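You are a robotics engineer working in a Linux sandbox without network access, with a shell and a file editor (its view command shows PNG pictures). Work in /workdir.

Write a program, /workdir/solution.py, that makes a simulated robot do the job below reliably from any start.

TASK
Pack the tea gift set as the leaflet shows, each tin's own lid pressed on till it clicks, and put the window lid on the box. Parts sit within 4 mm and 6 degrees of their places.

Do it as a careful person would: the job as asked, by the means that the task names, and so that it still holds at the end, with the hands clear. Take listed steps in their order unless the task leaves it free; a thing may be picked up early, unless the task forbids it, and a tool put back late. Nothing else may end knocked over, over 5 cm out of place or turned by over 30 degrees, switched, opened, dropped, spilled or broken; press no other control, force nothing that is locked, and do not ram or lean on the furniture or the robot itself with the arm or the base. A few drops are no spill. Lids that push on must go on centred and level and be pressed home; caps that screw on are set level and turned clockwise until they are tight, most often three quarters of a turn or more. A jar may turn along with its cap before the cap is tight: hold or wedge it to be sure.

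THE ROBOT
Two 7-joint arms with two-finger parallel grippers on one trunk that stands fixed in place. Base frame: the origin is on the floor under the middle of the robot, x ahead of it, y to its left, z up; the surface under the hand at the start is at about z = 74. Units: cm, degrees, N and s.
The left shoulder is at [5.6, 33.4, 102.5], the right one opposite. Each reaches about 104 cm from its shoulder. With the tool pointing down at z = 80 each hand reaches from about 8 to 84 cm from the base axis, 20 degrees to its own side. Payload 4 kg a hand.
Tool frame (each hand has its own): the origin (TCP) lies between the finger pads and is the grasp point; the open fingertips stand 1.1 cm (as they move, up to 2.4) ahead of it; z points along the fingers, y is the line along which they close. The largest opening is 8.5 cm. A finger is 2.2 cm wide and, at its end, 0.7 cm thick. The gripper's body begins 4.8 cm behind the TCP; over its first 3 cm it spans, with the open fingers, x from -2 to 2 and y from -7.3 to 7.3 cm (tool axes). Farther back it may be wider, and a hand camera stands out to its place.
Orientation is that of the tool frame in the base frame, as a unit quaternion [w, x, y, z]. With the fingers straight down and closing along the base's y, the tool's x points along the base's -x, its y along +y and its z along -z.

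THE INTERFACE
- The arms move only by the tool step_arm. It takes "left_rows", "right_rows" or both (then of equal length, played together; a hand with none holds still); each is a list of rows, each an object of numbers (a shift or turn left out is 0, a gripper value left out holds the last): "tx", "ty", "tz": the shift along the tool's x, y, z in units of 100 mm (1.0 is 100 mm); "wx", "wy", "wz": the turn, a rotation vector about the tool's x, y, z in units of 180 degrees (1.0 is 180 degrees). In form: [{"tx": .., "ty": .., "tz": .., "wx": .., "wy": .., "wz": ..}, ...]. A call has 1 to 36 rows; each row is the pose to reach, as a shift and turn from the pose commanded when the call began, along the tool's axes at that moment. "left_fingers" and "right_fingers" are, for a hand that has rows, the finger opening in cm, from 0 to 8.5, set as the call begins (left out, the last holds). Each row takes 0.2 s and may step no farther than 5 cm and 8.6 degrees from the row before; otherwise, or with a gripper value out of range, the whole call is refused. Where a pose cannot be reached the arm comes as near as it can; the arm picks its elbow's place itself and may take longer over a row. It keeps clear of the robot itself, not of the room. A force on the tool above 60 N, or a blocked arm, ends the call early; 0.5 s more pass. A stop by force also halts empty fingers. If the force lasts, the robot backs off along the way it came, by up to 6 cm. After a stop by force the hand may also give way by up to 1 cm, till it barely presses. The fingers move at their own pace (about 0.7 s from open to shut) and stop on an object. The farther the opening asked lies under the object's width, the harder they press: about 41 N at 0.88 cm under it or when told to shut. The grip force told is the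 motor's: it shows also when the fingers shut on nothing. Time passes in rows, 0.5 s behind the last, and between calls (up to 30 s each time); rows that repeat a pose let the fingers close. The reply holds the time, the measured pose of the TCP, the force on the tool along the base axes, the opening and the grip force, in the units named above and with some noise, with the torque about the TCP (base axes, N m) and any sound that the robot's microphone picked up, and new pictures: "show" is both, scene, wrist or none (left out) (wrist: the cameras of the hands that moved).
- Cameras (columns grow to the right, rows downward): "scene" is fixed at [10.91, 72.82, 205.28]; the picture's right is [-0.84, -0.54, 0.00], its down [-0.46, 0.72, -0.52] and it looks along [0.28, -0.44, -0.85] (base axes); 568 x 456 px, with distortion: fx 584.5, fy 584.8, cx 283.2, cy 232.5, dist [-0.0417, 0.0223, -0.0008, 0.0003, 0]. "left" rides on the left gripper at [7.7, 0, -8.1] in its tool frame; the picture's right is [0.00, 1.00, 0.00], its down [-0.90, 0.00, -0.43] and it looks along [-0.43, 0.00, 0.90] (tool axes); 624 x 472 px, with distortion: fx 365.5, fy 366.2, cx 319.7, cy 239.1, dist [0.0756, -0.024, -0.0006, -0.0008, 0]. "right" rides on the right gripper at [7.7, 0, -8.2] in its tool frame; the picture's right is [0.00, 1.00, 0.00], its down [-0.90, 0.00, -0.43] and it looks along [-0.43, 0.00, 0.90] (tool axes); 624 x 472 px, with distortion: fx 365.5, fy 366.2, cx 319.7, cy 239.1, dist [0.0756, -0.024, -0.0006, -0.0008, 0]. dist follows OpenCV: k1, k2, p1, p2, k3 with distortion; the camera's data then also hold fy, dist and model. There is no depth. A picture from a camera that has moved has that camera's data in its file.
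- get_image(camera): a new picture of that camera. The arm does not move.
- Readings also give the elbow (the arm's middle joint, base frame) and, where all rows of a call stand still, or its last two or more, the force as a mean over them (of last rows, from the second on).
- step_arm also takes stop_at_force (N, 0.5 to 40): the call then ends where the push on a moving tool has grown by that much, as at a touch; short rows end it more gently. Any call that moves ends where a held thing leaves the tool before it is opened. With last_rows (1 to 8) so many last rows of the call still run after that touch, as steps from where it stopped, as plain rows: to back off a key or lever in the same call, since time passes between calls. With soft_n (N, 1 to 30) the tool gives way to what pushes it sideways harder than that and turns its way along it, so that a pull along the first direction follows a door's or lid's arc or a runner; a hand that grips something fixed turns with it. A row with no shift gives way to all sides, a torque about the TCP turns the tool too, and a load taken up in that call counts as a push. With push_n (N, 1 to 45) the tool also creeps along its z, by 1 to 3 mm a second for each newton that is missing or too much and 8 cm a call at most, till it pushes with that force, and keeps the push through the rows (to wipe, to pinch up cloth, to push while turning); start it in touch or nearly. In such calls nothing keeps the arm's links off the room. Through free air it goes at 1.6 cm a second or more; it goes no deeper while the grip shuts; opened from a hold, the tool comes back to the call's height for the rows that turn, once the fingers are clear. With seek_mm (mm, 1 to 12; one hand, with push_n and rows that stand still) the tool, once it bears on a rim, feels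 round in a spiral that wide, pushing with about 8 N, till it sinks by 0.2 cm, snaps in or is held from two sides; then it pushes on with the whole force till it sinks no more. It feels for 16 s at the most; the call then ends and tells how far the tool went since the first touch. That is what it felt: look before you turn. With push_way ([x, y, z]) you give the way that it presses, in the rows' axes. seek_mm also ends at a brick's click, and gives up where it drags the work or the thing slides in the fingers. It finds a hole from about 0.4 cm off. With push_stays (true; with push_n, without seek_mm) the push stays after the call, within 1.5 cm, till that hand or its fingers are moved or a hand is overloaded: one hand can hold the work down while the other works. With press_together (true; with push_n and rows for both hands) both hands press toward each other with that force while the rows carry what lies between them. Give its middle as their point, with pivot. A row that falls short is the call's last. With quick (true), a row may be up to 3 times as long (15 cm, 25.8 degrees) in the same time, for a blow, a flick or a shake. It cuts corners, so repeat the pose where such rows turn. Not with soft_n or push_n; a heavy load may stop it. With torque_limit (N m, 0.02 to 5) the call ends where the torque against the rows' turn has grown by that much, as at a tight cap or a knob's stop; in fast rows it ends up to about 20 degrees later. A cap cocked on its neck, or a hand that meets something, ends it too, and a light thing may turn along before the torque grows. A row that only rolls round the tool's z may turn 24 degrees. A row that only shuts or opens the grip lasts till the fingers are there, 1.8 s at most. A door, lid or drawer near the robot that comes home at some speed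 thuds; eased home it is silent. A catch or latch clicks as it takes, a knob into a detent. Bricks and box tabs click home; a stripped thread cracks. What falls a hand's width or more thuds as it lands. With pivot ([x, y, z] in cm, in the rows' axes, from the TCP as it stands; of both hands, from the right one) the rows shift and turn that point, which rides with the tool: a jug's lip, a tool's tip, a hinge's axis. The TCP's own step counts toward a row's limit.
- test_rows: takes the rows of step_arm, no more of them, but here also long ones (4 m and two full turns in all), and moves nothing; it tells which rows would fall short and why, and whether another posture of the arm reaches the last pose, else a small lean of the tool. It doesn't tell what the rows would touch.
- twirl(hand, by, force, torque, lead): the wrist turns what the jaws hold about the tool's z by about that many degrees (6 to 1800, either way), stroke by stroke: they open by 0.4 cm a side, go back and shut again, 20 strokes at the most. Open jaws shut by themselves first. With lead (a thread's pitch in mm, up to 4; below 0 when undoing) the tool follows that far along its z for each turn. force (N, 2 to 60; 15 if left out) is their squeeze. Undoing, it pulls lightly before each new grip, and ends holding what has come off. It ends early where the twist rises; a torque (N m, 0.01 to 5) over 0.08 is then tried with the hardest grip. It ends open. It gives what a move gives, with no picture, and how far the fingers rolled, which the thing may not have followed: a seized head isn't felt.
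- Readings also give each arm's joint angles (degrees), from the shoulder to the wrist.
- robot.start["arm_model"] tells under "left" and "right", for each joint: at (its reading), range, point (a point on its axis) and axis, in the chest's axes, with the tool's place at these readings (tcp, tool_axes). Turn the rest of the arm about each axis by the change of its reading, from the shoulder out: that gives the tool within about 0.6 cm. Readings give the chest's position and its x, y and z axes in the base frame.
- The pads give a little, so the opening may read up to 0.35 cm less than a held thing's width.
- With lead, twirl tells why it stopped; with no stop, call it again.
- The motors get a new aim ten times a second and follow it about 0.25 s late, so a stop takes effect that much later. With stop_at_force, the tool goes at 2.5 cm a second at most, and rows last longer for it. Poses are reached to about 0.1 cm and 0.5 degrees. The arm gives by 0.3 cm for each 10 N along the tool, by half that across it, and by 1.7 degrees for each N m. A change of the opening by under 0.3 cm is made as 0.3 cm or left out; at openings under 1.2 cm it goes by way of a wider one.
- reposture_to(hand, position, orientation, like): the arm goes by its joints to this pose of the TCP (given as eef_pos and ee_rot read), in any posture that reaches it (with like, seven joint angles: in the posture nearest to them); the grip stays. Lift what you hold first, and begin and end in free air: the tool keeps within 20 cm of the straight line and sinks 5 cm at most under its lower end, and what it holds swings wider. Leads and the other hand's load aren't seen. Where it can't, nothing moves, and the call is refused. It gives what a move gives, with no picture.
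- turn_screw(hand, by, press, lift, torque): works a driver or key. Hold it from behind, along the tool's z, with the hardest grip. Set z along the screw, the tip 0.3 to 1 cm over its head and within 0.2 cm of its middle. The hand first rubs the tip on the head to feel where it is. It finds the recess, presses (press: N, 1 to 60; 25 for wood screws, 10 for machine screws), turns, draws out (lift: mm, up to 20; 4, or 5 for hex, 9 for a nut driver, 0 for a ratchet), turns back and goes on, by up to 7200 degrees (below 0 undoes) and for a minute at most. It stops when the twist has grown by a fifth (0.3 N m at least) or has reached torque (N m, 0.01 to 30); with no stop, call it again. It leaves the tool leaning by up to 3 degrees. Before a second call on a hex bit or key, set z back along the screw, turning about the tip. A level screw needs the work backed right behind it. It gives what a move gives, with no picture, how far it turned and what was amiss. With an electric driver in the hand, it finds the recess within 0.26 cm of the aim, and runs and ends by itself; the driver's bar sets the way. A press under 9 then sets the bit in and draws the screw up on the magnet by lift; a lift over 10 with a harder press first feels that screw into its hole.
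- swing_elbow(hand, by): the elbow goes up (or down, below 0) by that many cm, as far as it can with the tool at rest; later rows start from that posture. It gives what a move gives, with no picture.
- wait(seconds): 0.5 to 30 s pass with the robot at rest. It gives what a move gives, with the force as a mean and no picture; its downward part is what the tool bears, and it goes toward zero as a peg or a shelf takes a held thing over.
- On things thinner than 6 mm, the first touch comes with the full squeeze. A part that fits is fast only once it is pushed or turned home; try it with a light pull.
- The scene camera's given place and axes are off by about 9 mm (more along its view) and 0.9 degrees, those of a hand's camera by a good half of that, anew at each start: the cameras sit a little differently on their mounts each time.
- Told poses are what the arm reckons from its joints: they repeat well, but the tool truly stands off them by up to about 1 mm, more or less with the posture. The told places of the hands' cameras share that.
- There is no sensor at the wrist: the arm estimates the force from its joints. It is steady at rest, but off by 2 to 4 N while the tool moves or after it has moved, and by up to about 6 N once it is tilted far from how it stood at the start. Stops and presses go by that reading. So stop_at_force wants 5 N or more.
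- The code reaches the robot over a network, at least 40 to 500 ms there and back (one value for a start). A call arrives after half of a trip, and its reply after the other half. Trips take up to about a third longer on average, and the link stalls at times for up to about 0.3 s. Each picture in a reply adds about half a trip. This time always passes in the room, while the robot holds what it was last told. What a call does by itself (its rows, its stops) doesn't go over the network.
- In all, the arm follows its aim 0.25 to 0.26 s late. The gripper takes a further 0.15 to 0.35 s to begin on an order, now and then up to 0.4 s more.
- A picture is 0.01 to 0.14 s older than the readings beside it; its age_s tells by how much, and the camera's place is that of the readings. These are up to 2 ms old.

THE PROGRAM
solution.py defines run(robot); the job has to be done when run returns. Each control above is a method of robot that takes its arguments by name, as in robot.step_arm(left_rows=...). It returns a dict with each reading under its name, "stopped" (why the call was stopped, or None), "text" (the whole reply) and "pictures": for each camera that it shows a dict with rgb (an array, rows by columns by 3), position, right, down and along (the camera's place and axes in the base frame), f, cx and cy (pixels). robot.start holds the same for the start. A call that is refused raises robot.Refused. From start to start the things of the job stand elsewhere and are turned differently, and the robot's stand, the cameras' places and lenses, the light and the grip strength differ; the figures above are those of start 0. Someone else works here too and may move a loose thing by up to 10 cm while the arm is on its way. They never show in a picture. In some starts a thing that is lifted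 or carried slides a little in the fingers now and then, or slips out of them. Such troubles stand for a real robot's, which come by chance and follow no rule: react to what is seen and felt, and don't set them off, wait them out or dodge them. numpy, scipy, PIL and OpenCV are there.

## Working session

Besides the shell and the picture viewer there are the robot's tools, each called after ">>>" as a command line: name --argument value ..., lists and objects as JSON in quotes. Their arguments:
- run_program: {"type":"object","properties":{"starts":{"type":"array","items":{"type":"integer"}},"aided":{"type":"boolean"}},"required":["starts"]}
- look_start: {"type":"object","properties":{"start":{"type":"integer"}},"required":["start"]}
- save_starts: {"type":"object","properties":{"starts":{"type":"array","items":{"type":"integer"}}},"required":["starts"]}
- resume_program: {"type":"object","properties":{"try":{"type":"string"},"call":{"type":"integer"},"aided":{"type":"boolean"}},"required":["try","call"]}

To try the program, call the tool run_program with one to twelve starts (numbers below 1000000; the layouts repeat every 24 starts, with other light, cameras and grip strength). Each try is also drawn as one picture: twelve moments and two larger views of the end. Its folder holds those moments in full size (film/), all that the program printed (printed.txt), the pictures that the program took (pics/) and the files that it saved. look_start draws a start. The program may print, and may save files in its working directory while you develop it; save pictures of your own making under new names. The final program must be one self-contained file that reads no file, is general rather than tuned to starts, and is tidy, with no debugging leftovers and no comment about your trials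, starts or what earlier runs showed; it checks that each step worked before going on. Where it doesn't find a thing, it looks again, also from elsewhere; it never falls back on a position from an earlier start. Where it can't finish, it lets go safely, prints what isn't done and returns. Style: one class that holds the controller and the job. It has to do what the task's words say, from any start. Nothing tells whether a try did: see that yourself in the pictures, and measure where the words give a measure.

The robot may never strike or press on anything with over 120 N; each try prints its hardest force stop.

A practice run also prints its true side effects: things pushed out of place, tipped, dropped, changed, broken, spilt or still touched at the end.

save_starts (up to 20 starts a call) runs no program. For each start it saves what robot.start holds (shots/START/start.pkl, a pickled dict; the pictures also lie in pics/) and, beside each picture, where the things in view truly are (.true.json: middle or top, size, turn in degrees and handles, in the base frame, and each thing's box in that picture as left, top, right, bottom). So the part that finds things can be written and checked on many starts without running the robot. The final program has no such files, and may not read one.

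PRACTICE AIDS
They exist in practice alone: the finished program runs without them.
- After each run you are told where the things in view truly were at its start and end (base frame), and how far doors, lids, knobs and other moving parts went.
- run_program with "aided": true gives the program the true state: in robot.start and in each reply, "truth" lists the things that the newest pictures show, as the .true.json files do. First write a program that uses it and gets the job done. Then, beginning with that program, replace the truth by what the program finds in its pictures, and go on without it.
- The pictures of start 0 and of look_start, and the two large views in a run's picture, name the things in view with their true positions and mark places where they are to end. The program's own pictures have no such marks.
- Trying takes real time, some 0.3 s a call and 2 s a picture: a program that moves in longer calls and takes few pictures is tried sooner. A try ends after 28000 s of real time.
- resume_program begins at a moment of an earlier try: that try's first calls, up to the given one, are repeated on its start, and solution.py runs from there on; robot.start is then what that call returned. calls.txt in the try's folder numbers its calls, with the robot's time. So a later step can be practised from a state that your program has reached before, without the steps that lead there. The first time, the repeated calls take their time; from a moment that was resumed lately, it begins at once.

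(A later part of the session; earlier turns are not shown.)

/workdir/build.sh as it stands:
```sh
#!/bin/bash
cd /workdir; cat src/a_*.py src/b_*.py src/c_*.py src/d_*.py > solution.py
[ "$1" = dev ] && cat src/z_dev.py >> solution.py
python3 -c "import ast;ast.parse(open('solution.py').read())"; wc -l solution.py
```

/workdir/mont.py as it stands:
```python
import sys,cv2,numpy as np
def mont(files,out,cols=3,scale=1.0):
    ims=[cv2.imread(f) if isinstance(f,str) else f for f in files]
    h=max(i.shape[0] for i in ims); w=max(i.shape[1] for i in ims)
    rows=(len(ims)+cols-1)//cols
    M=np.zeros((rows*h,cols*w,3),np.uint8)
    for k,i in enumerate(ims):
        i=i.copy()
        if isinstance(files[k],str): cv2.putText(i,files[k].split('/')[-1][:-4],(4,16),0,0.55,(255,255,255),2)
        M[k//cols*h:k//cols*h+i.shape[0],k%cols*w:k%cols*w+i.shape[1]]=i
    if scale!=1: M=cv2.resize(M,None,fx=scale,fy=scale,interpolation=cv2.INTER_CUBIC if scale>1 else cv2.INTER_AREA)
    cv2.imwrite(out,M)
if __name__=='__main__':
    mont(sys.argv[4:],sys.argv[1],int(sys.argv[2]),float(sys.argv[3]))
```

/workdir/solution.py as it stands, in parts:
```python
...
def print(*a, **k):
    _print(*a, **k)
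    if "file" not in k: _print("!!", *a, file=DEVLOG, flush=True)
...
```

```bash
cd /workdir && cat src/a_geometry.py
```

```text
"""Packs the tea gift set as its leaflet shows. Lengths are in cm, angles in degrees.

The hand cameras find the parts by colour and measure them by fitting their known edges.
A pose is a 4 x 4 matrix; a part's frame has its origin in the middle of its foot, with z up.
"""
import itertools
from types import SimpleNamespace as Record

import cv2
import numpy as np
from numpy.linalg import inv, norm
from scipy.linalg import polar
from scipy.ndimage import gaussian_filter1d
from scipy.optimize import least_squares, linear_sum_assignment
from scipy.spatial.transform import Rotation

TABLE_Z = 74.0
TRAVEL_Z = TABLE_Z + 7.4    # nothing but the leaflet stands this high
WORK_AREA = (24, 104, -75, 75)
ATTEMPTS = 8

SIDE = {"left": 1, "right": -1}
SHOULDER = {hand: np.array([5.6, 33.4 * side, 102.5]) for hand, side in SIDE.items()}
UPPER_ARM, FOREARM, WRIST_LENGTH = 42.0, 31.4, 30.95
EASY_POSTURE = [-20.0, 30.0, -5.0, 85.0, 0.0, 65.0, 10.0]
CAMERA_PLACE = np.array([7.7, 0, -8.1])

# The set. Pockets are given in the frame of the foam, which is that of the box but for height.
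TIN_POCKETS = [(-9.9, 3.2), (-3.3, 3.2), (3.3, 3.2), (9.9, 3.2)]
CUP_POCKETS = [(-10.4, -3.4), (-4.6, -3.4), (1.2, -3.4)]
SCOOP_POCKET = (8.8, -3.4)
POCKET_SIZE = {"tin": (2.57,), "cup": (2.32,), "scoop": (4.1, 1.44)}
FOAM_HEIGHT, RIM_HEIGHT = 2.4, 4.0
SEAT_HEIGHT = {"foam": 0.4, "tin": 0.4, "lid": 4.7, "cup": 0.4, "scoop": 2.0, "cover": 2.4}
LEDGE_HEIGHT = {"foam": 1.0, "tin": 2.4, "lid": 0.9, "cup": 2.4, "scoop": 0.7, "cover": 1.6}    # of a part that misses its seat
TEA_COLOUR = {"jasmine": "green", "oolong": "blue", "rose": "pink", "smoked": "black"}
SHEET_WIDTH, SHEET_DEPTH, SHEET_SLOPE = 42.0, 19.3, 62.0

# Outlines as (radius, height) or (half length, half width, height), from the foot upward.
PROFILE = {
    "tin": [(2.42, 0), (2.5, 0.1), (2.5, 4.1), (2.22, 5.2)],
    "lid": [(2.5, 0), (2.5, 1.24), (2.44, 1.3)],
    "cup": [(1.45, 0), (1.9, 0.55), (2.08, 1.4), (2.27, 3.8)],
    "scoop": [(4, 0.6, 0), (4, 1.25, 0.9), (4, 1.33, 1.9)],
    "foam": [(13.6, 6.7, 0), (13.6, 6.7, 2.4)],
    "cover": [(14.4, 7.5, 0), (14.4, 7.5, 4)],
    "box": [(14.4, 7.5, 0), (14.4, 7.5, 2.4), (14.0, 7.1, 4)],
}
ROUND = ("tin", "lid", "cup")

# How parts are held: grips as (x, y, heading, width) in the part's frame, how high the fingers' ends stay
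# above its foot, and the tool's tilts. The window lid ("cover") is taken by its handle and the foam by a
# web between two pockets, where slanted fingers wedge and don't sink in.
TILTS = (0, 7, 14, 21, 28, 35)
WEBS = [(-0.75, -0.18, -50.1, 5.95), (-0.98, -0.2, 36.3, 3.65), (2.21, -0.22, -17.6, 2.6)]
GRIPS = {
    "foam": ([(x, y, heading + turn, width) for x, y, heading, width in WEBS for turn in (0, 180)], 0.6, (21, 28)),
    "tin": ([(0, 0, 0, 5.0)], 3.0, TILTS),
    "lid": ([(0, 0, 0, 5.0)], 0.25, TILTS),
    "cup": ([(0, 0, 0, 4.5)], 2.7, TILTS),
    "scoop": ([(0, 0, 0, 2.65)], 1.0, TILTS),
    "cover": ([(0, 0, 0, 1.4)], 4.9, TILTS),
}

# How far a held part may slide and turn, with y the line along which the fingers close; foam also squashes.
SLIDE = {
    "foam": (0.6, 0.3, 0.6, 2, 5, 2, 0.06, 0.06),
    "tin": (0.6, 0.2, 0.6, 0, 0, 0),
    "lid": (0.6, 0.2, 0.4, 0, 6, 0),
    "cup": (0.6, 0.2, 0.6, 0, 0, 0),
    "scoop": (0.8, 0.2, 0.4, 0, 6, 0),
    "cover": (0.8, 0.3, 0.4, 1, 6, 2),
}

# Hue, saturation and value ranges in a picture that is balanced on the table's colour.
TABLE_RGB = np.array([92, 111, 132], np.float32)
COLOURS = {
    "glare": [(0, 360, 0, 0.06, 0.85, 9)],
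    "green": [(88, 168, 0.24, 1, 0.08, 9)],
    "blue": [(203, 245, 0.60, 1, 0.20, 9), (205, 250, 0.15, 1, 0.72, 9)],
    "pink": [(290, 350, 0.08, 0.56, 0.28, 9), (290, 346, 0.5, 0.9, 0.2, 9), (350, 365, 0.12, 0.48, 0.5, 9)],
    "black": [(0, 360, 0, 1, 0, 0.17)],
    "grey": [(210, 420, 0, 0.18, 0.15, 0.85)],
    "tea": [(-25, 88, 0.13, 0.8, 0.10, 0.36), (0, 360, 0, 0.2, 0, 0.27)],
    "red": [(345, 368, 0.5, 1, 0.15, 9), (345, 364, 0.33, 1, 0.4, 9)],
    "yellow": [(28, 56, 0.33, 1, 0.28, 9), (28, 72, 0.28, 1, 0.48, 9)],
    "cup": [(105, 196, 0.04, 0.24, 0.22, 9)],
    "paper": [(-30, 70, 0, 0.25, 0.45, 9), (0, 360, 0, 0.1, 0.5, 9)],
}
PRINTED_TINT = {"jasmine": (0.28, 0.45, 0.27), "oolong": (0.23, 0.22, 0.55),
                "rose": (0.50, 0.22, 0.28), "smoked": (0.35, 0.34, 0.31)}
# Directions in RGB in which the colour changes across an edge; ANY takes every change.
ANY, BRIGHT, PALE = np.zeros(3), np.array([0.7, 0.7, 0]), np.array([0.6, 0.6, 0.5])
GOLD, GOLD_ON_RED = np.array([0.6, 0.5, -0.6]), np.array([0.2, 1.0, 0])


# ---------------------------------------------------------------------------------- geometry

def frame(place=(0, 0, 0), turn=(0, 0, 0)):
    pose = np.eye(4)
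    pose[:3, :3] = Rotation.from_rotvec(turn, degrees=True).as_matrix()
    pose[:3, 3] = place
    return pose


def upright(x, y, z, yaw=0.0):
    return frame((x, y, z), (0, 0, yaw))


def shifted(pose, by):
    return frame(by) @ pose


def raised(pose, by):
    return shifted(pose, (0, 0, by))


def strained(squash, shear=0.0):
    """Squeezes along y by a share, as the fingers squeeze something soft."""
    strain = np.eye(4)
    strain[:2, :2] = (1, shear), (shear, 1 - squash)
    return strain


def apply(pose, points):
    return np.asarray(points, float) @ pose[:3, :3].T + pose[:3, 3]


def turn_of(pose):
    return Rotation.from_matrix(pose[:3, :3]).as_rotvec(degrees=True)


def yaw_of(pose):
    """The direction of a pose's x on the table, read from its y, which stays level."""
    return np.degrees(np.arctan2(-pose[..., 0, 1], pose[..., 1, 1]))


def wrap(angle):
    return (angle + 180) % 360 - 180


def apart(a, b):
    return norm(a[:2, 3] - b[:2, 3])


def ring(size, z, centre=(0, 0), count=48):
    """Points and tangents, counter-clockwise round a circle (radius,) or a rectangle (a, b)."""
    if len(size) == 1:
        angle = np.arange(count) * 2 * np.pi / count
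        flat = size[0] * np.c_[np.cos(angle), np.sin(angle)]
        tangents = np.c_[-np.sin(angle), np.cos(angle), 0 * angle]
    else:
        corners = np.array([(1, -1), (1, 1), (-1, 1), (-1, -1), (1, -1)]) * size
        flat, tangents = [], []
        for a, b in zip(corners, corners[1:]):
            length = norm(b - a)
            for s in np.linspace(0.2, length - 0.2, max(4, round(count * length / sum(size) / 4))):
                flat.append(a + (b - a) * s / length)
                tangents.append([*(b - a) / length, 0])
    return np.c_[np.add(flat, centre), np.full(len(flat), z)], np.array(tangents)


def corners_of(kind):
    """Points whose convex hull is the part's body."""
    if kind in ROUND:
        return np.vstack([ring((r,), z)[0] for r, z in PROFILE[kind]])
    return np.array([(sx * a, sy * b, z) for a, b, z in PROFILE[kind] for sx in (1, -1) for sy in (1, -1)])


def block(xs, ys, zs):
    return np.array(list(itertools.product(xs, ys, zs)), float)


BODY = {kind: corners_of(kind) for kind in PROFILE}
# The convex pieces that hide what lies behind a part; the window lid has two windows.
OPAQUE = {kind: [BODY[kind]] for kind in PROFILE}
OPAQUE["cover"] = [block((-4.3, 4.3), (-7.5, 7.5), (3.7, 4))] + [
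    block(xs, ys, zs) * (side, side, 1) for side in (1, -1) for xs, ys, zs in (
        ((12.7, 14.4), (-7.5, 7.5), (3.7, 4)), ((14.1, 14.4), (-7.5, 7.5), (0, 4)),
        ((-14.4, 14.4), (5.7, 7.5), (3.7, 4)), ((-14.4, 14.4), (7.2, 7.5), (0, 4)))]


def outside(points, size, centre=(0, 0)):
    """How far points lie outside a circle (radius,) or a rectangle (a, b), seen from above."""
    offset = points[..., :2] - centre
    return norm(offset, axis=-1) - size[0] if len(size) == 1 else (abs(offset) - size).max(-1)


def footprint(kind):
    return tuple(np.max(PROFILE[kind], axis=0)[:-1])


def height(kind):
    return 6.5 if kind == "cover" else PROFILE[kind][-1][-1]


def on_table(pose):
    return abs(pose[2, 3] - TABLE_Z) < 1e-6


def toppled(pose):
    return pose[2, 2] < 0.7


def rested(kind, pose, level):
    """The same pose, with the part's lowest point at this level."""
    return raised(pose, level - apply(pose, BODY[kind])[:, 2].min())


def tipped(kind, pose, heading, angle):
    """The pose of a part that stood at `pose` and has tipped toward `heading` on the spot."""
    turned = pose @ upright(0, 0, 0, heading) @ frame(turn=(0, angle, 0)) @ frame((0, 0, -height(kind) / 2))
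    return rested(kind, turned, pose[2, 3])


def level_axes(kind, pose):
    """The frame of the table's axes in the part's middle, as seen from the part."""
    return inv(pose) @ frame(apply(pose, (0, 0, height(kind) / 2)))


def top_of(part):
    return apply(part.pose, BODY[part.kind])[:, 2].max() + height(part.kind) - PROFILE[part.kind][-1][-1]


def covers(part, pose):
    """Whether a pose lies on the ground that a part takes up."""
    middle = apply(inv(part.pose), pose[:3, 3])
    if part.kind == "leaflet":
        return outside(middle, (SHEET_WIDTH / 2, 40), (0, 40)) < 0
    return outside(middle, footprint(part.kind)) < 0


def pockets():
    return ([("tin", at) for at in TIN_POCKETS] + [("cup", at) for at in CUP_POCKETS]
            + [("scoop", SCOOP_POCKET)])


def on_sheet(across, up):
    """Points of the leaflet's sloping sheet; its frame lies in the middle of its front edge."""
    slope = np.radians(SHEET_SLOPE)
    across, up = np.broadcast_arrays(across, up)
    return np.stack([across, up * np.cos(slope), up * np.sin(slope) + 0.2], -1)


def tip_reach(gap):
    """How far the fingertips stand ahead of the TCP."""
    return np.interp(gap, [0, 3, 5, 6.5, 8.5], [2.4, 2.35, 2.1, 1.75, 1.1])


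def tool_axes(heading, tilt):
    """Fingers down, the camera standing out toward `heading`, the tips leaning that way by `tilt`."""
    return frame(turn=(0, 0, heading)) @ frame(turn=(0, -tilt, 0)) @ frame(turn=(180, 0, 0))


def finger_pieces(gap):
    """The corners of the convex pieces of both fingers, in the tool frame."""
    tip, pieces = tip_reach(gap), []
    for side in (1, -1):
        for half, spans in ((1.1, [(0, 0, 0.7), (3.8, 0, 0.7)]), (0.7, [(0.8, 0.7, 1.3), (3.8, 0.7, 1.3)]),
                            (1.9, [(4.0, 0, 3.3), (6.0, -0.8, 4.6)])):
            pieces.append(np.array([(x, side * (gap / 2 + y), tip - back)
                                    for back, *ys in spans for y in ys for x in (-half, half)]))
    return pieces


def hand_spheres(gap):
    """The hand, its camera and the wrist as rows of x, y, z and radius in the tool frame."""
    rows = [(7.9, 0, -9, 3.3), (0, 0, -15, 5.5), (6.5, 0, -18, 5.2), (0, 0, -31, 6.5)]
    rows += [(x, y, -4.8, 0.4) for x in (-2, 2) for y in np.linspace(-7.3, 7.3, 7)]
    for piece in finger_pieces(gap):
        low, high = piece[:4], piece[4:]
        low, high = (np.vstack([c, (c + c[[1, 3, 0, 2]]) / 2]) for c in (low, high))
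        rows += [(*point, 0) for share in (0, 0.25, 0.6) for point in low + share * (high - low)]
    return np.array(rows)
```

```bash
cd /workdir && cat src/b_vision.py
```

```text
# ---------------------------------------------------------------------------------- pictures

def like_colour(pixels, colour, width):
    """Which pixels have nearly this colour's tint, and roughly its brightness."""
    ratio = np.log((pixels + 1.0) / (colour + 1.0))
    return (np.ptp(ratio, axis=-1) < width) & (abs(ratio.mean(-1)) < 2.5 * width)


def balanced(rgb, table_rgb):
    """A picture with the table brought to its nominal colour; what is overexposed stays white."""
    rgb = cv2.GaussianBlur(rgb.astype(np.float32), (0, 0), 0.8)
    pixels = rgb[::4, ::4]
    table = like_colour(pixels, table_rgb, 0.22)
    gain = TABLE_RGB / (np.median(pixels[table], axis=0) if table.mean() > 0.2 else table_rgb)
    glare = np.clip((rgb.min(2, keepdims=True) - 225) / 25, 0, 1)
    return (1 - glare) * gain * (rgb + 3 * np.maximum(rgb - 240, 0)) + glare * 255


def make_view(picture, table_rgb, correction):
    """A colour-balanced picture with its camera; `correction` is the mount's error and the zoom."""
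    told = np.eye(4)
    told[:3] = np.c_[picture["right"], picture["down"], picture["along"], picture["position"]]
    rgb = balanced(picture["rgb"], table_rgb).astype(np.float32)
    view = Record(rgb=rgb, hsv=cv2.cvtColor(rgb / 255, cv2.COLOR_RGB2HSV), told=told, masks={}, foam=None,
                  focal=np.array([picture["f"], picture.get("fy", picture["f"])]),
                  centre=np.array([picture["cx"], picture["cy"]]),
                  distortion=picture.get("dist", np.zeros(5)), clear=np.ones(rgb.shape[:2], np.float32))
    set_camera(view, correction)
    return view


def set_camera(view, correction):
    view.camera = view.told @ frame(correction[:3], correction[3:6])
    view.zoom = 1 + correction[6] / 100


def project(view, points):
    local = (points - view.camera[:3, 3]) @ view.camera[:3, :3]
    depth = np.maximum(local[..., 2], 0.5)
    x, y = local[..., 0] / depth, local[..., 1] / depth
    k1, k2, p1, p2 = view.distortion[:4]
    r2 = np.minimum(x * x + y * y, 1.6)
    radial = 1 + k1 * r2 + k2 * r2 * r2
    bent = np.stack([x * radial + 2 * p1 * x * y + p2 * (r2 + 2 * x * x),
                     y * radial + p1 * (r2 + 2 * y * y) + 2 * p2 * x * y], -1)
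    return bent * view.focal * view.zoom + view.centre


def sample(image, pixels):
    """The image's values at an array of pixels (rows, columns, 2); zero outside of it."""
    return cv2.remap(image, np.clip(pixels, -9999, 9999).astype(np.float32), None, cv2.INTER_LINEAR)


def table_colour(picture):
    """The table's colour in this camera and light: the commonest one in the middle of the work area."""
    view = make_view(picture, TABLE_RGB, np.zeros(7))
    pixels = sample(picture["rgb"], project(view, grid(38, 78, -40, 40, 2) + (0, 0, TABLE_Z))).reshape(-1, 3)
    likely = like_colour(pixels, TABLE_RGB, 0.6) & (pixels.max(1) > 50)
    return pixels[np.argmax(likely * like_colour(pixels, pixels[:, None], 0.16).sum(1))]


def hull_mask(view, pieces, margin=0):
    """The pixels that convex pieces, given by their corners, cover."""
    mask = np.zeros(view.clear.shape, np.uint8)
    for corners in pieces:
        cv2.fillConvexPoly(mask, cv2.convexHull(project(view, corners).round().astype(np.int32)), 1)
    return cv2.dilate(mask, np.ones((2 * margin + 1,) * 2, np.uint8)) > 0


def without(view, mask):
    """The same view with more of it hidden."""
    return Record(**{**vars(view), "clear": view.clear * ~mask})


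def past(view, parts):
    """The same view without what these parts cover."""
    return without(view, hull_mask(view, [apply(part.pose, piece) for part in parts for piece in OPAQUE[part.kind]], 4))


def colour_mask(view, names):
    if names not in view.masks:
        hue, saturation, value = cv2.split(view.hsv)
        mask = np.zeros(hue.shape, bool)
        for h0, h1, s0, s1, v0, v1 in (row for name in names for row in COLOURS[name]):
            mask |= (((hue - h0) % 360 <= h1 - h0) & (saturation >= s0) & (saturation <= s1 + 0.01)
                     & (value >= v0) & (value <= v1))
        view.masks[names] = mask.astype(np.float32)
    return view.masks[names]


def colour_votes(views, names, points):
    """For each point, how many views show one of these colours there, and how many can tell."""
    hits = seen = 0
    for view in views:
        pixels = project(view, points)
        clear, hit = sample(view.clear, pixels), sample(colour_mask(view, names), pixels)
        hits = hits + clear * hit
        seen = seen + clear * np.maximum(hit, 1 - sample(colour_mask(view, ("glare",)), pixels))
    return hits, seen


def colour_share(views, names, points):
    hits, seen = colour_votes(views, names, points[None])
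    return hits.sum() / max(seen.sum(), 1e-6)


# ---------------------------------------------------------------------------------- edge models

def edge(points, tangents, change=ANY):
    """Rows of point, tangent and the change of colour toward the tangent's left."""
    return np.c_[points, tangents, np.tile(change, (len(points), 1))]


def strip(size, width, z, change, centre=(0, 0), count=48):
    """Both edges of a narrow band that stands out from what lies beside it."""
    return np.vstack([edge(*ring(np.add(size, side * width / 2), z, centre, count), side * change)
                      for side in (1, -1)])


def pocket_edges(kind, centre, z):
    return edge(*ring(POCKET_SIZE[kind], z, centre), -BRIGHT)


def silhouette(kind, view, pose, count=56):
    hull = cv2.convexHull(project(view, apply(pose, BODY[kind])).astype(np.float32), returnPoints=False)
    path = BODY[kind][np.r_[hull[:, 0], hull[0]]]
    sides = np.diff(path, axis=0)
    ends = np.r_[0, np.cumsum(norm(sides, axis=1))]
    at = (np.arange(count) + 0.5) * ends[-1] / count
    k = np.searchsorted(ends, at) - 1
    tangents = sides[k] / norm(sides[k], axis=1, keepdims=True)
    return edge(path[k] + (at - ends[k])[:, None] * tangents, tangents)


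def edges_of(kind, view, pose):
    """The edges that a part of this kind shows in a view, in its own frame."""
    if kind == "box":
        return strip((13.85, 6.95), 0.32, 4, BRIGHT, count=120)
    if kind == "foam":
        return np.vstack([edge(*ring(footprint(kind), FOAM_HEIGHT, count=140), BRIGHT)]
                         + [pocket_edges(*pocket, FOAM_HEIGHT)[::2] for pocket in pockets()])
    if kind == "cover":
        return np.vstack([edge(*ring(footprint(kind), 4, count=100))]
                         + [strip((4.7, 6.2), 0.24, 4, GOLD_ON_RED, (x, 0), 60) for x in (-8.5, 8.5)])
    if kind == "leaflet":
        half, up = SHEET_WIDTH / 2, np.linspace(0.5, 20, 30)
        rising = np.tile(on_sheet(0, 1) - on_sheet(0, 0), (len(up), 1))
        return np.vstack([edge(on_sheet(np.linspace(-half, half, 40), 0), [(1, 0, 0)] * 40, BRIGHT),
                          edge(on_sheet(half, up), rising, BRIGHT), edge(on_sheet(-half, up), -rising, BRIGHT)])
    edges = [silhouette(kind, view, pose)]
    eye = apply(inv(pose), view.camera[:3, 3])
    if kind == "lid":
        edges.append(strip((1.63,), 0.15, 1.3, GOLD, count=22))
    elif kind == "cup" and eye[2] > 3.8:
        edges.append(strip((2.145,), 0.26, 3.8, PALE, count=36))
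    elif kind == "scoop":
        # Its ends are open: past one that faces away, the trough's bottom is the outline.
        edges = [edges[0][(edges[0][:, 2] < 1.8) | (abs(edges[0][:, 3]) > 0.5)]]
        x, y = np.linspace(-3.8, 3.8, 14), np.linspace(-0.6, 0.6, 7)
        edges += [edge(np.c_[x, np.full(14, wall + side * 0.14), np.full(14, 1.9)], [(1, 0, 0)] * 14, -side * BRIGHT)
                  for wall in (-1.19, 1.19) for side in (1, -1)]
        edges += [edge(np.c_[np.full(7, end), y, 0.28 + 0.6 * y ** 2], np.c_[0 * y, np.ones(7), 1.2 * y])
                  for end in (-4, 4) if eye[0] / end < 1]
    elif kind == "tin":
        if eye[2] > 5.2:
            edges.append(edge(*ring((2.12,), 5.2, count=32), -PALE))
        for z, side in itertools.product((0.55, 3.6), (1, -1)):
            line = edge(*ring((2.5,), z + side * 0.06), -side * GOLD)
            sight = eye - line[:, :3]
            edges.append(line[(line[:, :2] * sight[:, :2]).sum(1) / 2.5 > 0.3 * norm(sight, axis=1)])
    return np.vstack(edges)


# ---------------------------------------------------------------------------------- edge fitting

def probe(view, edges, pose, nudges, offsets):
    """Looks across each visible model edge: where it lies, how it moves, what edges the picture has."""
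    points = apply(pose, edges[:, :3])
    at = project(view, points)
    burnt = sample(colour_mask(view, ("glare",)), at + [[(3, 0)], [(-3, 0)], [(0, 3)], [(0, -3)]]).min(0)
    seen = (sample(view.clear, at[None])[0] > 0.99) & (burnt < 0.5)
    if view.foam is not None:
        local = apply(inv(view.foam), points)
        seen &= (outside(local, footprint("foam")) > 0) | (local[:, 2] > FOAM_HEIGHT - 0.05)
    if not seen.any():
        return None
    edges, at = edges[seen], at[seen]
    along = project(view, apply(pose, edges[:, :3] + 0.01 * edges[:, 3:6])) - at
    normal = along[:, ::-1] * (1, -1) / (norm(along, axis=1, keepdims=True) + 1e-9)
    slopes = np.stack([((project(view, apply(pose @ nudge, edges[:, :3])) - at) * normal).sum(1) * 100
                       for nudge in nudges], 1)
    line = at[:, None] + offsets[None, :, None] * normal[:, None]
    change = sample(view.rgb, line + normal[:, None]) - sample(view.rgb, line - normal[:, None])
    wanted = edges[:, None, 6:]
    contrast = np.where(wanted.any(2), np.maximum((change * wanted).sum(2), 0), norm(change, axis=2))
    before, after = np.roll(contrast, 1, 1), np.roll(contrast, -1, 1)
    peak = (contrast > before) & (contrast >= after) & (contrast > 7) & (sample(view.clear, line) > 0.99)
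    peak[:, [0, -1]] = False
    exact = offsets + 0.25 * (before - after) / np.minimum(before - 2 * contrast + after, -1e-6)
    return edges[:, :3], at, normal, slopes, peak * contrast / (contrast + 20), exact


def best_shift(slopes, strength, offsets, width):
    """The move, within `width` of the span, that puts the most model edges on picture edges."""
    random, rows = np.random.default_rng(0), np.arange(len(slopes))
    best = np.zeros(slopes.shape[1])
    scans = np.vstack([np.outer(np.linspace(-2, 2, 81), axis) for axis in np.eye(len(best))])
    for share in (1, 0.6, 0.35, 0.2, 0.1):
        blur = max(1.5, 0.15 * share * width * np.percentile(norm(slopes, axis=1), 80))
        support = np.minimum(gaussian_filter1d(strength, blur, axis=1, mode="constant") * blur * 2.5, 0.9)
        tries = np.vstack([scans, random.uniform(-share, share, (700, len(best)))])
        moves = np.clip(best + tries * width, -width, width)
        columns = np.clip((moves @ slopes.T - offsets[0]) * 2 + 0.5, 0, len(offsets) - 1).astype(int)
        best = moves[np.argmax(support[rows, columns].mean(1) * (1 - 0.03 * (moves ** 2).sum(1)))]
    return best


def fit(views, model, pose, span, pivot=np.eye(4)):
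    """Moves `pose` till the model's edges lie on the views'.

    `model` is a kind of part or an array of edges. `span` bounds three shifts, three turns and, for a
    soft thing, a squash and a shear, all in the frame `pivot`. The result's quality is the share of the
    edges in sight that were found.
    """
    axes = np.diag(np.r_[span, 0.0, 0.0][:8])[np.nonzero(span)[0]]

    def move(by):
        shift, turn, strain = np.split(by @ axes, (3, 6))
        return pivot @ frame(shift, turn) @ strained(*strain) @ inv(pivot)

    nudges = [move(row / 100) for row in np.eye(len(axes))]
    moved = np.zeros(len(axes))
    for width, reach in ((1, 40), (0.3, 16), (0, 6), (0, 5), (0, 4)):
        offsets = np.arange(-reach, reach + 0.1, 0.5)
        probes = [(view, probe(view, edges_of(model, view, pose) if isinstance(model, str) else model,
                               pose, nudges, offsets)) for view in views]
        probes = [(view, found) for view, found in probes if found]
        if sum(len(found[0]) for _, found in probes) < 16:
            return Record(pose=pose, quality=0.0, matches=[])
        points, at, normal, slopes, strength, exact = map(np.concatenate, zip(*(f for _, f in probes)))
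        if width:
            step = best_shift(slopes, strength, offsets, width)
        else:
            nearest = (np.arange(len(at)), np.argmax(strength * np.exp(-(offsets / 3) ** 2), axis=1))
            miss, trust = exact[nearest] * (strength[nearest] > 0), strength[nearest]
            step = np.zeros(len(axes))
            for _ in range(5):
                weighted = slopes.T * trust / (1 + (miss - slopes @ step) ** 2) * min(1, 60 / len(at))
                step = np.linalg.solve(weighted @ slopes + 4 * np.eye(len(axes)), weighted @ miss - 4 * moved)
        pose, moved = pose @ move(step), moved + step
    good = (trust > 0) & (abs(miss - slopes @ step) < 1.6)
    owner = np.concatenate([np.full(len(found[0]), k) for k, (_, found) in enumerate(probes)])
    pixels = at + miss[:, None] * normal
    matches = [(view, *(array[good & (owner == k)] for array in (points, pixels, normal)))
               for k, (view, _) in enumerate(probes)]
    return Record(pose=pose, quality=good.mean(), matches=matches)


def fit_widely(views, model, pose, span, pivot=np.eye(4)):
    """The best of a fit close to the pose and of fits farther out."""
    fits = [fit(views, model, pose, np.multiply(span, share), pivot) for share in (0.4, 1, 2)]
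    return max(zip(fits, (0.04, 0.02, 0)), key=lambda pair: pair[0].quality + pair[1])[0]


def solve_camera(matches, pose, correction):
    """The camera correction and box pose that explain the box's edges in all views, and the worst miss."""
    def misses(values):
        box = pose @ upright(values[7], values[8], 0, values[9])
        for view, points, pixels, normal in matches:
            set_camera(view, values[:7])
            yield ((project(view, apply(box, points)) - pixels) * normal).sum(1)

    spread = np.array([0.5, 0.5, 0.7, 0.5, 0.5, 0.5, 0.3])
    values = least_squares(lambda v: np.concatenate([*misses(v), 2 * v[:7] / spread]),
                           np.r_[correction, 0, 0, 0], loss="soft_l1").x
    worst = max(np.percentile(abs(miss), 70) for miss in misses(values))
    return values[:7], pose @ upright(values[7], values[8], 0, values[9]), worst


# ---------------------------------------------------------------------------------- finding parts

def colours_of(part):
    if part.kind in ("tin", "lid"):
        extra = {"tin": ("tea", "black"), "lid": ("grey",) if part.tea == "smoked" else ()}[part.kind]
        return (TEA_COLOUR[part.tea],) + extra
    return ({"cup": "cup", "cover": "red", "leaflet": "paper"}.get(part.kind, "yellow"),)


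def pattern(kind, points):
    """Seen from above: where a part shows its colour, where it does not, and at what height."""
    if kind == "leaflet":
        beyond = outside(points, (SHEET_WIDTH / 2, 0.9), (0, 0.9))
        return beyond < 0, (beyond > 0.8) & (beyond < 3) & (points[..., 1] < 1.8), 1.2
    beyond = outside(points, footprint(kind))
    if kind == "box":
        return abs(beyond + 0.6) < 0.35, (abs(beyond - 1.8) < 0.8) | (abs(beyond + 3) < 0.8), 3.7
    gaps = {"foam": [(POCKET_SIZE[k], at) for k, at in pockets() if k != "scoop"],
            "cover": [((4.2, 5.7), (x, 0)) for x in (-8.5, 8.5)]}.get(kind, [])
    within = np.min([outside(points, *gap) for gap in gaps] + [np.ones_like(beyond)], axis=0)
    level = PROFILE[kind][-1][-1] * (1 if gaps else 0.7)
    return (beyond < -0.1) & (within > 0.1), (abs(beyond - 1.1) < 0.6) | (within < -0.9), level


def grid(x0, x1, y0, y1, cell):
    x, y = np.meshgrid(np.arange(x0, x1 + 1e-6, cell), np.arange(y0, y1 + 1e-6, cell))
    return np.stack([x, y, 0 * x], -1)


def candidates(views, kind, colours, foot, count):
    """The upright poses at this height where the views best show a part's pattern."""
    x0, x1, y0, y1 = WORK_AREA
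    small = kind in ROUND or kind == "scoop"
    cell, radius = (0.3, 6) if small else (0.5, 24 if kind == "leaflet" else 19)
    local = grid(-radius, radius, -radius, radius, cell)
    ground = grid(x0 - radius, x1 + radius, y0 - radius, y1 + radius, cell)
    hits, seen = colour_votes(views, colours, ground + (0, 0, foot + pattern(kind, local)[2]))
    votes = ((2 * hits - seen) / np.maximum(seen, 1)).astype(np.float32)
    yaws = {"foam": range(0, 360, 3), "leaflet": range(-120, -59, 2), "scoop": range(0, 180, 8)}.get(
        kind, [0] if kind in ROUND else range(0, 180, 3))
    best = best_yaw = -np.inf
    for yaw in yaws:
        own, other, _ = pattern(kind, apply(upright(0, 0, 0, -yaw), local))
        score = cv2.matchTemplate(votes, (own / own.sum() - other / other.sum()).astype(np.float32) / 2,
                                  cv2.TM_CCORR)
        best, best_yaw = np.maximum(best, score), np.where(score > best, yaw, best_yaw)
    poses = []
    while len(poses) < count and best.max() > 0.2:
        row, column = np.unravel_index(np.argmax(best), best.shape)
        poses.append(upright(x0 + column * cell, y0 + row * cell, foot, best_yaw[row, column]))
        cv2.circle(best, (int(column), int(row)), round(3 / cell), 0, -1)
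    return poses


def looks_like(part, views, pose):
    """Whether the colours at a pose are those of this part."""
    if part.kind not in ROUND:
        return True
    top = PROFILE[part.kind][-1][1]
    face = apply(pose, np.vstack([ring((r,), top)[0] for r in (0.5, 0.9, 1.2)]))
    if part.kind != "tin":
        side = apply(pose, ring((footprint(part.kind)[0] - 0.15,), top - 0.6)[0])
        return colour_share(views, colours_of(part), np.vstack([face, side])) > 0.4
    wall = apply(pose, np.vstack([ring((r,), z)[0] for r, z in ((2.2, 5.1), (2.35, 4.3), (2.4, 3), (2.4, 1.5))]))
    shares = {tea: 0.06 if tea == "smoked" else colour_share(views, (colour,), wall)
              for tea, colour in TEA_COLOUR.items()}
    if max(shares, key=shares.get) != part.tea:
        return False
    if toppled(pose):
        return colour_share(views, colours_of(part), wall) > 0.4
    mouth = apply(pose, ring((1.63,), top)[0])
    return (colour_share(views, ("tea", "black"), face) > 0.7
            and colour_share(views, ("yellow",), np.vstack([face, mouth])) < 0.05)


def fit_freely(views, kind, guess, turn):
    """Fits a part that may be anywhere near the guess and aslant; it may be turned by `turn` on the table."""
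    rough = fit_widely(views, kind, guess, (0.8, 0.8, 0.8, 9, 9, turn), level_axes(kind, guess))
    return fit(views, kind, rough.pose, (0.4, 0.4, 0.5, 4, 4, min(turn, 5)), level_axes(kind, rough.pose))


def locate(part, views, fallen=False):
    """The poses at which the views show this part, the surest first.

    It is sought upright on the table and, if it may have fallen, also on other things and on its side.
    """
    kind, colours = part.kind, colours_of(part)
    fitter, yaw, count = (fit, 0, 8) if kind in ROUND else (fit_widely, 5, 3)
    fits = [fitter(views, kind, guess, (1, 1, 0, 0, 0, yaw))
            for guess in candidates(views, kind, colours, TABLE_Z, count)]
    for foot in TABLE_Z + np.arange(0, 6, 1.4) if fallen else ():
        for guess in candidates(views, kind, colours, foot, count):
            fits.append(fit_freely(views, kind, guess, yaw))
            if kind in ("tin", "cup") and looks_like(part, views, tipped(kind, guess, 0, 90)):
                lying = [tipped(kind, guess, heading, 90) for heading in range(0, 360, 30)]
                rough = max((fit(views, kind, pose, (1, 1, 0, 0, 0, 15), level_axes(kind, pose)) for pose in lying),
                            key=lambda found: found.quality)
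                fits += [fit_freely(views, kind, rough.pose, 8), fit_freely(views, kind, tipped(kind, guess, 0, 180), 0)]
    fits.sort(key=lambda found: -found.quality - 0.12 * on_table(found.pose) - 0.04 * found.pose[2, 2])
    return [found.pose for found in fits if found.quality > 0.5 and looks_like(part, views, found.pose)
            and (on_table(found.pose) or apply(found.pose, BODY[kind])[:, 2].min() > TABLE_Z - 0.4)]


def rim_matches(views, guess):
    """The box's rim as found in each view on its own, for cameras that aren't calibrated yet."""
    matches = []
    for view in views:
        rough = fit([view], "box", guess, (2.2, 2.2, 1.5, 0, 0, 3))
        fine = fit([view], "box", rough.pose, (0.3, 0.3, 0.5, 1.5, 1.5, 0.7))
        matches += fine.matches if fine.quality > 0.7 else []
    return matches


def read_order(views, leaflet):
    """The teas from left to right in the leaflet's view from above, or None if it can't be read."""
    spots, tints = grid(-0.45, 0.45, -0.45, 0.45, 0.15).reshape(-1, 3), []
    for x, _ in TIN_POCKETS:
        points = apply(leaflet, on_sheet(13.45 + 0.42 * x + spots[:, 0], 6.1 + spots[:, 1]))[None]
        colours = np.vstack([sample(view.rgb, project(view, points))[sample(view.clear, project(view, points)) > 0.99]
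                             for view in views])
        if not len(colours):
            return None
        tints.append(np.median(colours / (colours.sum(1, keepdims=True) + 1), axis=0))
    misses = norm(np.array(tints)[:, None] - list(PRINTED_TINT.values()), axis=2)
    places, teas = linear_sum_assignment(misses)
    return [list(PRINTED_TINT)[k] for k in teas] if misses[places, teas].mean() < 0.08 else None
```

```bash
cd /workdir && cat src/c_planning.py; cat sumdev.py
```

```text
# ---------------------------------------------------------------------------------- planning

def azimuth(hand, poses):
    return np.degrees(np.arctan2(poses[..., 1, 3] - SHOULDER[hand][1], poses[..., 0, 3] - SHOULDER[hand][0]))


def twist(hand, poses):
    """How far the wrist is rolled from where its camera stands out away from the shoulder."""
    return wrap(SIDE[hand] * (yaw_of(poses) + 180 - azimuth(hand, poses)) + 23) - 23


def between(hand, start, goal, shares):
    """Tool poses on the straight way from start to goal, rolling the way that the wrist allows."""
    roll = SIDE[hand] * (twist(hand, goal) - twist(hand, start)) + azimuth(hand, goal) - azimuth(hand, start)
    lean = turn_of(inv(start) @ upright(0, 0, 0, -roll) @ goal)
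    poses = np.array([upright(0, 0, 0, share * roll) @ start @ frame(turn=share * lean) for share in shares])
    poses[:, :3, 3] = start[:3, 3] + np.outer(shares, goal[:3, 3] - start[:3, 3])
    return poses, abs(roll) + norm(lean)


def clearance(poses, spheres, obstacles):
    """For each tool pose, the least room between spheres that ride with the tool and the obstacles."""
    points = spheres[:, :3] @ poses[:, :3, :3].transpose(0, 2, 1) + poses[:, None, :3, 3]
    room = np.full(len(poses), 9.0)
    for part in obstacles:
        local = apply(inv(part.pose), points)
        if part.kind == "leaflet":
            slope = np.radians(SHEET_SLOPE)
            beside = outside(local, (SHEET_WIDTH / 2, SHEET_DEPTH / 2), (0, SHEET_DEPTH / 2))
            above = local[..., 2] * np.cos(slope) - local[..., 1] * np.sin(slope)
        elif part.kind == "box":
            beside, above = abs(outside(local, (14.05, 7.15))) - 0.35, local[..., 2] - 4
        else:
            half = height(part.kind) / 2
            beside, above = outside(local, footprint(part.kind)), abs(local[..., 2] - half) - half
        gaps = np.where((beside > 0) & (above > 0), np.hypot(beside, above), np.maximum(beside, above))
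        room = np.minimum(room, (gaps - spheres[:, 3]).min(1) - (0.8 if part.kind == "leaflet" else 0))
    return room


def strain(hand, poses):
    """How unwelcome tool poses are to the arm; infinite where it can't take them."""
    wrist = poses[:, :3, 3] - WRIST_LENGTH * poses[:, :3, 2] - SHOULDER[hand]
    reach, roll = norm(wrist, axis=1), twist(hand, poses)
    # With the elbow on top, neither the upper arm should stand upright nor the wrist be straight.
    along = (UPPER_ARM ** 2 - FOREARM ** 2 + reach ** 2) / (2 * reach)
    rise = np.arcsin(wrist[:, 2] / reach) + np.arccos(np.clip(along / UPPER_ARM, -1, 1))
    level = wrist[:, :2] / norm(wrist[:, :2], axis=1, keepdims=True)
    forearm = wrist - UPPER_ARM * np.c_[level * np.cos(rise)[:, None], np.sin(rise)]
    bend = np.degrees(np.arccos((forearm * poses[:, :3, 2]).sum(1) / norm(forearm, axis=1)))
    cost = (0.02 * reach + 0.3 * np.maximum(abs(reach - 50) - 17, 0) + 0.002 * abs(roll + 23)
            + 0.2 * np.maximum(np.degrees(rise) - 72, 0) + 0.2 * np.maximum(22 - bend, 0))
    return np.where((reach > 27) & (reach < 72.3) & (roll > -175) & (roll < 130), cost, np.inf)


def effort(hand, poses, gap, obstacles):
    """The cost of coming down on tool poses from the height of travel."""
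    spheres = hand_spheres(gap)
    room = clearance(poses, spheres, obstacles)
    lowest = (poses[:, 2, :3] @ spheres[:, :3].T - spheres[:, 3]).min(1) + poses[:, 2, 3]
    crowding = np.where((room > 0.03) & (lowest > TABLE_Z), 3 * np.maximum(0.7 - room, 0), np.inf)
    return np.maximum(strain(hand, poses), strain(hand, raised(poses, 6))) + crowding + 15 * abs(poses[:, 2, 1])


def holds(kind):
    """The ways to hold a part: the tool's pose in the part's frame, the width, and the part's lean when set down."""
    grips, lowest, tilts = GRIPS[kind]
    for (x, y, heading, width), tilt in itertools.product(grips, tilts):
        pad = lowest + 0.5 * np.cos(np.radians(tilt)) + 1.1 * np.sin(np.radians(tilt))
        tool = frame((x, y, pad)) @ tool_axes(heading, tilt) @ frame((0, 0, 0.5 - tip_reach(width)))
        yield Record(tool=tool, width=width, lean=np.eye(4), cost=0.05 * tilt + 10 / width)


def righting_holds(kind):
    """The ways to hold a toppled part: across, to turn it up as far as the tool tilts, or end to end, to move it."""
    middle, width = frame((0, 0, height(kind) / 2)), 2 * footprint(kind)[0] - 0.2 * (kind == "cup")
    pad = frame((0, 0, 1.2 - tip_reach(width)))
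    for tilt in range(-90, 211, 10):
        lean = tilt - np.clip(tilt, -20, 70)
        yield Record(tool=middle @ tool_axes(0, tilt) @ pad, width=width, lean=frame(turn=(0, lean, 0)),
                     cost=0.12 * abs(lean))
    for tilt, side in itertools.product(TILTS, (90, -90)):
        yield Record(tool=middle @ frame(turn=(side, 0, 0)) @ tool_axes(0, tilt) @ pad, width=height(kind),
                     lean=frame(turn=(-side, 0, 0)), cost=12)


def variants(kind, pose):
    """The poses that are the same as this one for a part of this kind."""
    step = 6 if kind in ROUND else 360 if kind == "foam" else 180
    return np.array([pose @ upright(0, 0, 0, yaw) for yaw in range(0, 360, step)])


def best_variant(hand, kind, pose, hold, gap, obstacles):
    """The cost and the variant of a part's pose that suits a hand with this hold best."""
    poses = variants(kind, pose)
    costs = effort(hand, poses @ hold.tool, gap, obstacles)
    return costs.min(), poses[np.argmin(costs)]


def route(hand, start, goal, spheres, obstacles):
    """Stations from start to goal; where the straight way is barred, they swerve toward the robot."""
    best = None
    for limit in (999, 74, 68, 62, 56, 50, 44):
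        first, last = (shifted(pose, (min(limit - pose[0, 3], 0), 0, 0)) for pose in (start, goal))
        stations = [start, first, last, goal]
        path = np.vstack([between(hand, a, b, np.linspace(0, 1, 14))[0] for a, b in zip(stations, stations[1:])])
        reach = norm(path[:, :3, 3] - WRIST_LENGTH * path[:, :3, 2] - SHOULDER[hand], axis=1)
        room = np.minimum(clearance(path, spheres, obstacles), 73 - reach)
        margin = room.min() - min(room[0], room[-1], 2)
        if best is None or margin > best[0] + 0.2:
            best = margin, stations[1:]
    return best[1]


def end_first(target, end, above):
    """The foam's pose with one end (1 or -1) dipped to this height above its seat, so that its sides enter like scissors."""
    return target @ frame((13.42 * end, 0, above), (0, 6 * end, 0)) @ frame((-13.6 * end, 0, 0))


def parked(hand):
    return shifted(tool_axes(0, 0), (48, 52 * SIDE[hand], 98))


def camera_over(hand, point, roll, tilt, distance):
    """The tool pose whose camera has this point in the free part of its picture."""
    pose = tool_axes(azimuth(hand, frame(point)) + SIDE[hand] * roll, tilt)
    return shifted(pose, point - apply(pose, CAMERA_PLACE + distance * np.array([-0.3, 0, 0.954])))


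import sys,re,glob,numpy as np
def arr(s): return np.array([float(x) for x in s.split()])
for f in sorted(sum([glob.glob(f'/workdir/runs/{a}*/dev.txt') for a in sys.argv[1:]],[])):
    out=[];part='';k=0;minq=1;qn=''
    for l in open(f):
        m=re.search(r'TAKE (.*) (left|right)',l)
        if m: part=m[1];k=0
        m=re.search(r'load q (\S+) moved \[(.*?)\] \[(.*?)\] \| fit (\[(.*?)\]|\?).*before (\[(.*?)\]|\?)',l)
        if m:
            k+=1; q=float(m[1]); mv=arr(m[2]); tu=arr(m[3])
            if q<minq: minq,qn=q,f'{part}#{k}'
            if (k>1 and (np.linalg.norm(mv)>0.25 or np.linalg.norm(tu)>2.5)) or (m[7] and np.linalg.norm(arr(m[7])[:2])>0.4): out.append(f"{part}#{k} q{q} mv{mv} tu{tu} fit[{m[5]}] before[{m[7]}]")
        m=re.search(r'note (.*) q (\S+)',l)
        if m and float(m[2])<0.56: out.append(f'low {m[1]} {m[2]}')
        if '!!' in l and 'packed and closed' not in l or 'NOT SEEN' in l or 'DROP' in l or 'swing' in l: out.append(l.strip()[:130])
    print(f.split('/')[-2],f'min load q {minq} {qn}'); [print('    ',o) for o in out]
```

```bash
cd /workdir && cp -r src src_035 && grep -h '!!' runs/02[1-6]*/dev.txt | sed 's/^!! //' | sed 's/^[a-z]* \(tin\|lid\)/X \1/' | sort | uniq -c | sort -rn; ./build.sh; awk 'length>120{print FILENAME": "FNR": "length}' src/[a-d]*.py; python3 - <<'E'
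import re,ast
s=open('solution.py').read()
t=ast.parse(s)
names=set()
for n in ast.walk(t):
    if isinstance(n,(ast.FunctionDef,ast.ClassDef)): names.add(n.name)
for n in t.body:
    if isinstance(n,ast.Assign):
        for x in ast.walk(n.targets[0]):
            if isinstance(x,ast.Name): names.add(x.id)
    if isinstance(n,(ast.Import,ast.ImportFrom)):
        for a in n.names: names.add(a.asname or a.name)
for nm in sorted(names):
    c=len(re.findall(r'\b'+nm+r'\b',s))
    if c<2: print('unused',nm)
E
ls runs | tail -20; df -h /workdir | tail -1
```

```text
     28 The set is packed and closed.
      3 X tin: it isn't where it was
      3 X lid: it isn't where it was
      2 X tin: it slipped out of the fingers
      2 X lid: the fingers didn't get it well
      2 X lid: it slipped out of the fingers
      2 Not packed: foam insert, jasmine tin, oolong tin, rose tin, smoked tin, jasmine lid, oolong lid, rose lid, smoked lid, cup 1, cup 2, cup 3, scoop, window lid
      1 foam insert: the fingers met something
      1 foam insert: it slipped out of the fingers
      1 cup 3: the fingers didn't get it well
      1 Stopped: the right hand didn't get where it was sent
      1 Stopped: the leaflet can't be read
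1402 solution.py
src/a_geometry.py: 35: 128
src/b_vision.py: 377: 121
src/c_planning.py: 116: 125
src/d_packer.py: 100: 122
src/d_packer.py: 334: 126
unused __init__
026_start129
026_start134
026_start138
027_start130
027_start131
027_start132
028_start132
029_start130
030_start133
030_start135
030_start136
030_start137
031_start133
031_start135
031_start136
031_start137
032_start137
033_start138
034_start138
035_start138
/dev/vda        252G  2.6G   79G   4% /
```

```bash
cd /workdir && cat t15.py; cat dv.py; cat ed.py
```

```text
"usage: t15.py gainR,gainG,gainB[,blur] [starts]  offline survey with a synthetic camera change"
from dv import *
def name_of(p): return NAMES.get(p.kind) or (f"{p.tea} tea tin" if p.kind=="tin" else f"{p.tea} tin lid")
g=[float(x) for x in sys.argv[1].split(',')]; gain=np.array(g[:3]); blur=g[3] if len(g)>3 else 0
good=0
for name,S,T in surveys([int(a) for a in sys.argv[2:]]):
    if len(S)<2: continue
    s=offline(); views=[]; out=[]
    try:
        for h in S:
            R=S[h]
            if abs(R[0][h+'_eef_pos'][1])>30: R=[R[1],R[0]]+R[2:]
            for r in R:
                p=r['pictures'][h]; im=p['rgb'].astype(np.float32)
                if blur: im=cv2.GaussianBlur(im,(0,0),blur)
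                p['rgb']=np.clip(im*gain,0,255).astype(np.uint8)
            V=[view_of(s,r,h) for r in R]
            it=iter(V[4:]); s.look_at=lambda *a: next(it)
            s.calibrate(h,V[:4]); views+=V[:4]
    except Exception as e: print(name,'CALIB',repr(e)); continue
    order=s.find(s.leaflet,views) and read_order(views,s.leaflet.pose)
    if order!=list(TEA_COLOUR): out.append(f'leaflet {order}')
    s.take_stock(views)
    for p in s.parts:
        if p.pose is None: out.append(p.name+' MISSING'); continue
        e=min([norm(p.pose[:2,3]-t['centre'][:2]) for t in T if t['name']==name_of(p)]+[99])
        q=fit(views,p.kind,p.pose,(0.2,0.2,0,0,0,0)).quality
        if (e>0.4 and not (e>5 and q>0.8)) or q<0.55: out.append(f'{p.name} e{e:.1f} q{q:.2f}')
    if out: print(name,out,flush=True)
    else: good+=1
print(sys.argv[1],'good',good)
import pickle,sys,glob,time
SRC=''.join(open(f).read() for f in sorted(glob.glob('/workdir/src/[a-y]_*.py')))+open('/workdir/src/z_dev.py').read()
exec(SRC)
print=_print
from mont import mont
def logs(run): return pickle.load(open(glob.glob(f'/workdir/runs/{run}*/log.pkl')[0],'rb'))
def state(e):
    "packer as it was when the picture of this entry was taken"
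    s=offline(); vars(s).update(pickle.loads(e["state"]))
    for h in SIDE: s.table_rgb.pop(h,None) if np.ndim(s.table_rgb.get(h))==0 else None
    r=dict(e['reply']); p=dict(r['pictures'][e['hand']]); p['rgb']=cv2.imdecode(p['rgb'],1); r['pictures']={e['hand']:p}; s.reply=r
    return s,s.view(e['hand'])
def entry(L,n): return state([e for e in L if e['n']==n][0])
def bgr(v,mask=True): return np.ascontiguousarray(np.clip(v.rgb[...,::-1]*((0.6+0.4*v.clear[...,None]) if mask else 1),0,255).astype(np.uint8))
def draw(im,v,pts,c=(0,255,0),r=8):
    for p in np.clip(project(v,pts),-2000,2000): cv2.circle(im,(int(round(p[0]*8)),int(round(p[1]*8))),r,c,-1,cv2.LINE_AA,3)
def model(im,v,kind,pose,c=(0,255,0)): draw(im,v,apply(pose,(edges_of(kind,v,pose) if isinstance(kind,str) else kind)[:,:3]),c)
def surveys(only=None):
    "yields (name, {hand: [replies: 4 overview + 3 close]}, truth list)"
    from lib_truth import truth
    seen=set()
    for f in sorted(glob.glob('/workdir/runs/*/log.pkl'),reverse=True):
        name=f.split('/')[-2]; n=int(name.split('start')[1])
        if n in seen or int(name[:3])<15 or (only and n not in only): continue
        L=pickle.load(open(f,'rb')); S={}
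        for h in SIDE:
            es=[e for e in L if e['hand']==h][:7]
            if len(es)<7 or es[0]['n']>40 or abs(es[0]['reply'][h+'_eef_pos'][2]-111.3)>1: continue
            S[h]=[]
            for e in es:
                r=dict(e['reply']); p=dict(r['pictures'][h]); p['rgb']=cv2.imdecode(p['rgb'],1); r['pictures']={h:p}; S[h].append(r)
        if not S or L[0]['n']>10: continue
        seen.add(n); yield name,S,truth(n)
    for i in (0,1,2,3,5,7,11,13,17,19,21,22):
        if only and i not in only: continue
        X=pickle.load(open(f'/workdir/runs/008_start{i}/shots.pkl','rb'))
        yield f'008_start{i}',{h:[r for t,hh,r in X if hh==h] for h in SIDE},truth(i)
def offline():
    s=TeaSetPacker.__new__(TeaSetPacker)
    s.tool=lambda h: TeaSetPacker.tool(s,h)
    class R: start={f'{h}_{k}':v for h in SIDE for k,v in (('ee_rot',[0,0,1,0]),('eef_pos',[50,0,100]))}
    TeaSetPacker.__init__(s,R); return s
def view_of(s,r,h): s.reply=r; return s.view(h)
def show_fit(v,kind,found,r=110,size=440):
    "crop with model points: green matched, red not"
    im=bgr(v); c=project(v,apply(found.pose,(0,0,height(kind)/2))).astype(int); k=size/(2*r)
    im=cv2.resize(np.pad(im,((r+300,r+300),(r+300,r+300),(0,0)))[c[1]+300:c[1]+300+2*r,c[0]+300:c[0]+300+2*r],(size,size),interpolation=cv2.INTER_CUBIC)
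    for pts,col in ((edges_of(kind,v,found.pose)[:,:3],(0,0,255)),(np.vstack([m[1] for m in found.matches if m[0] is v]+[np.zeros((0,3))]),(0,255,0))):
        for p in (project(v,apply(found.pose,pts))-c+r+0.5)*k: cv2.circle(im,tuple(int(x) for x in np.clip(p,-999,9999)),1,col,-1)
    cv2.putText(im,f'{found.quality:.2f}',(5,20),0,0.6,(255,255,255),2); return im
def out(ims,n=4):
    import os; os.system('rm -f /workdir/view/a.png'); ims=list(ims); ims+=[ims[0]*0]*(-len(ims)%n if len(ims)>n else 0)
    cv2.imwrite('/workdir/view/a.png',np.vstack([np.hstack(ims[i:i+n]) for i in range(0,len(ims),n)]))
A,B,C,D,Z=['/workdir/src/'+n for n in ('a_geometry.py','b_vision.py','c_planning.py','d_packer.py','z_dev.py')]
def sub(f,a,b):
    s=open(f).read(); assert s.count(a)==1,(f,a,s.count(a)); open(f,'w').write(s.replace(a,b))
def cut(f,a,b,new):
    "replace from the start of a up to the start of b"
    s=open(f).read(); assert s.count(a)==1,(a,s.count(a)); i=s.index(a); j=s.index(b,i); open(f,'w').write(s[:i]+new+s[j:])
```

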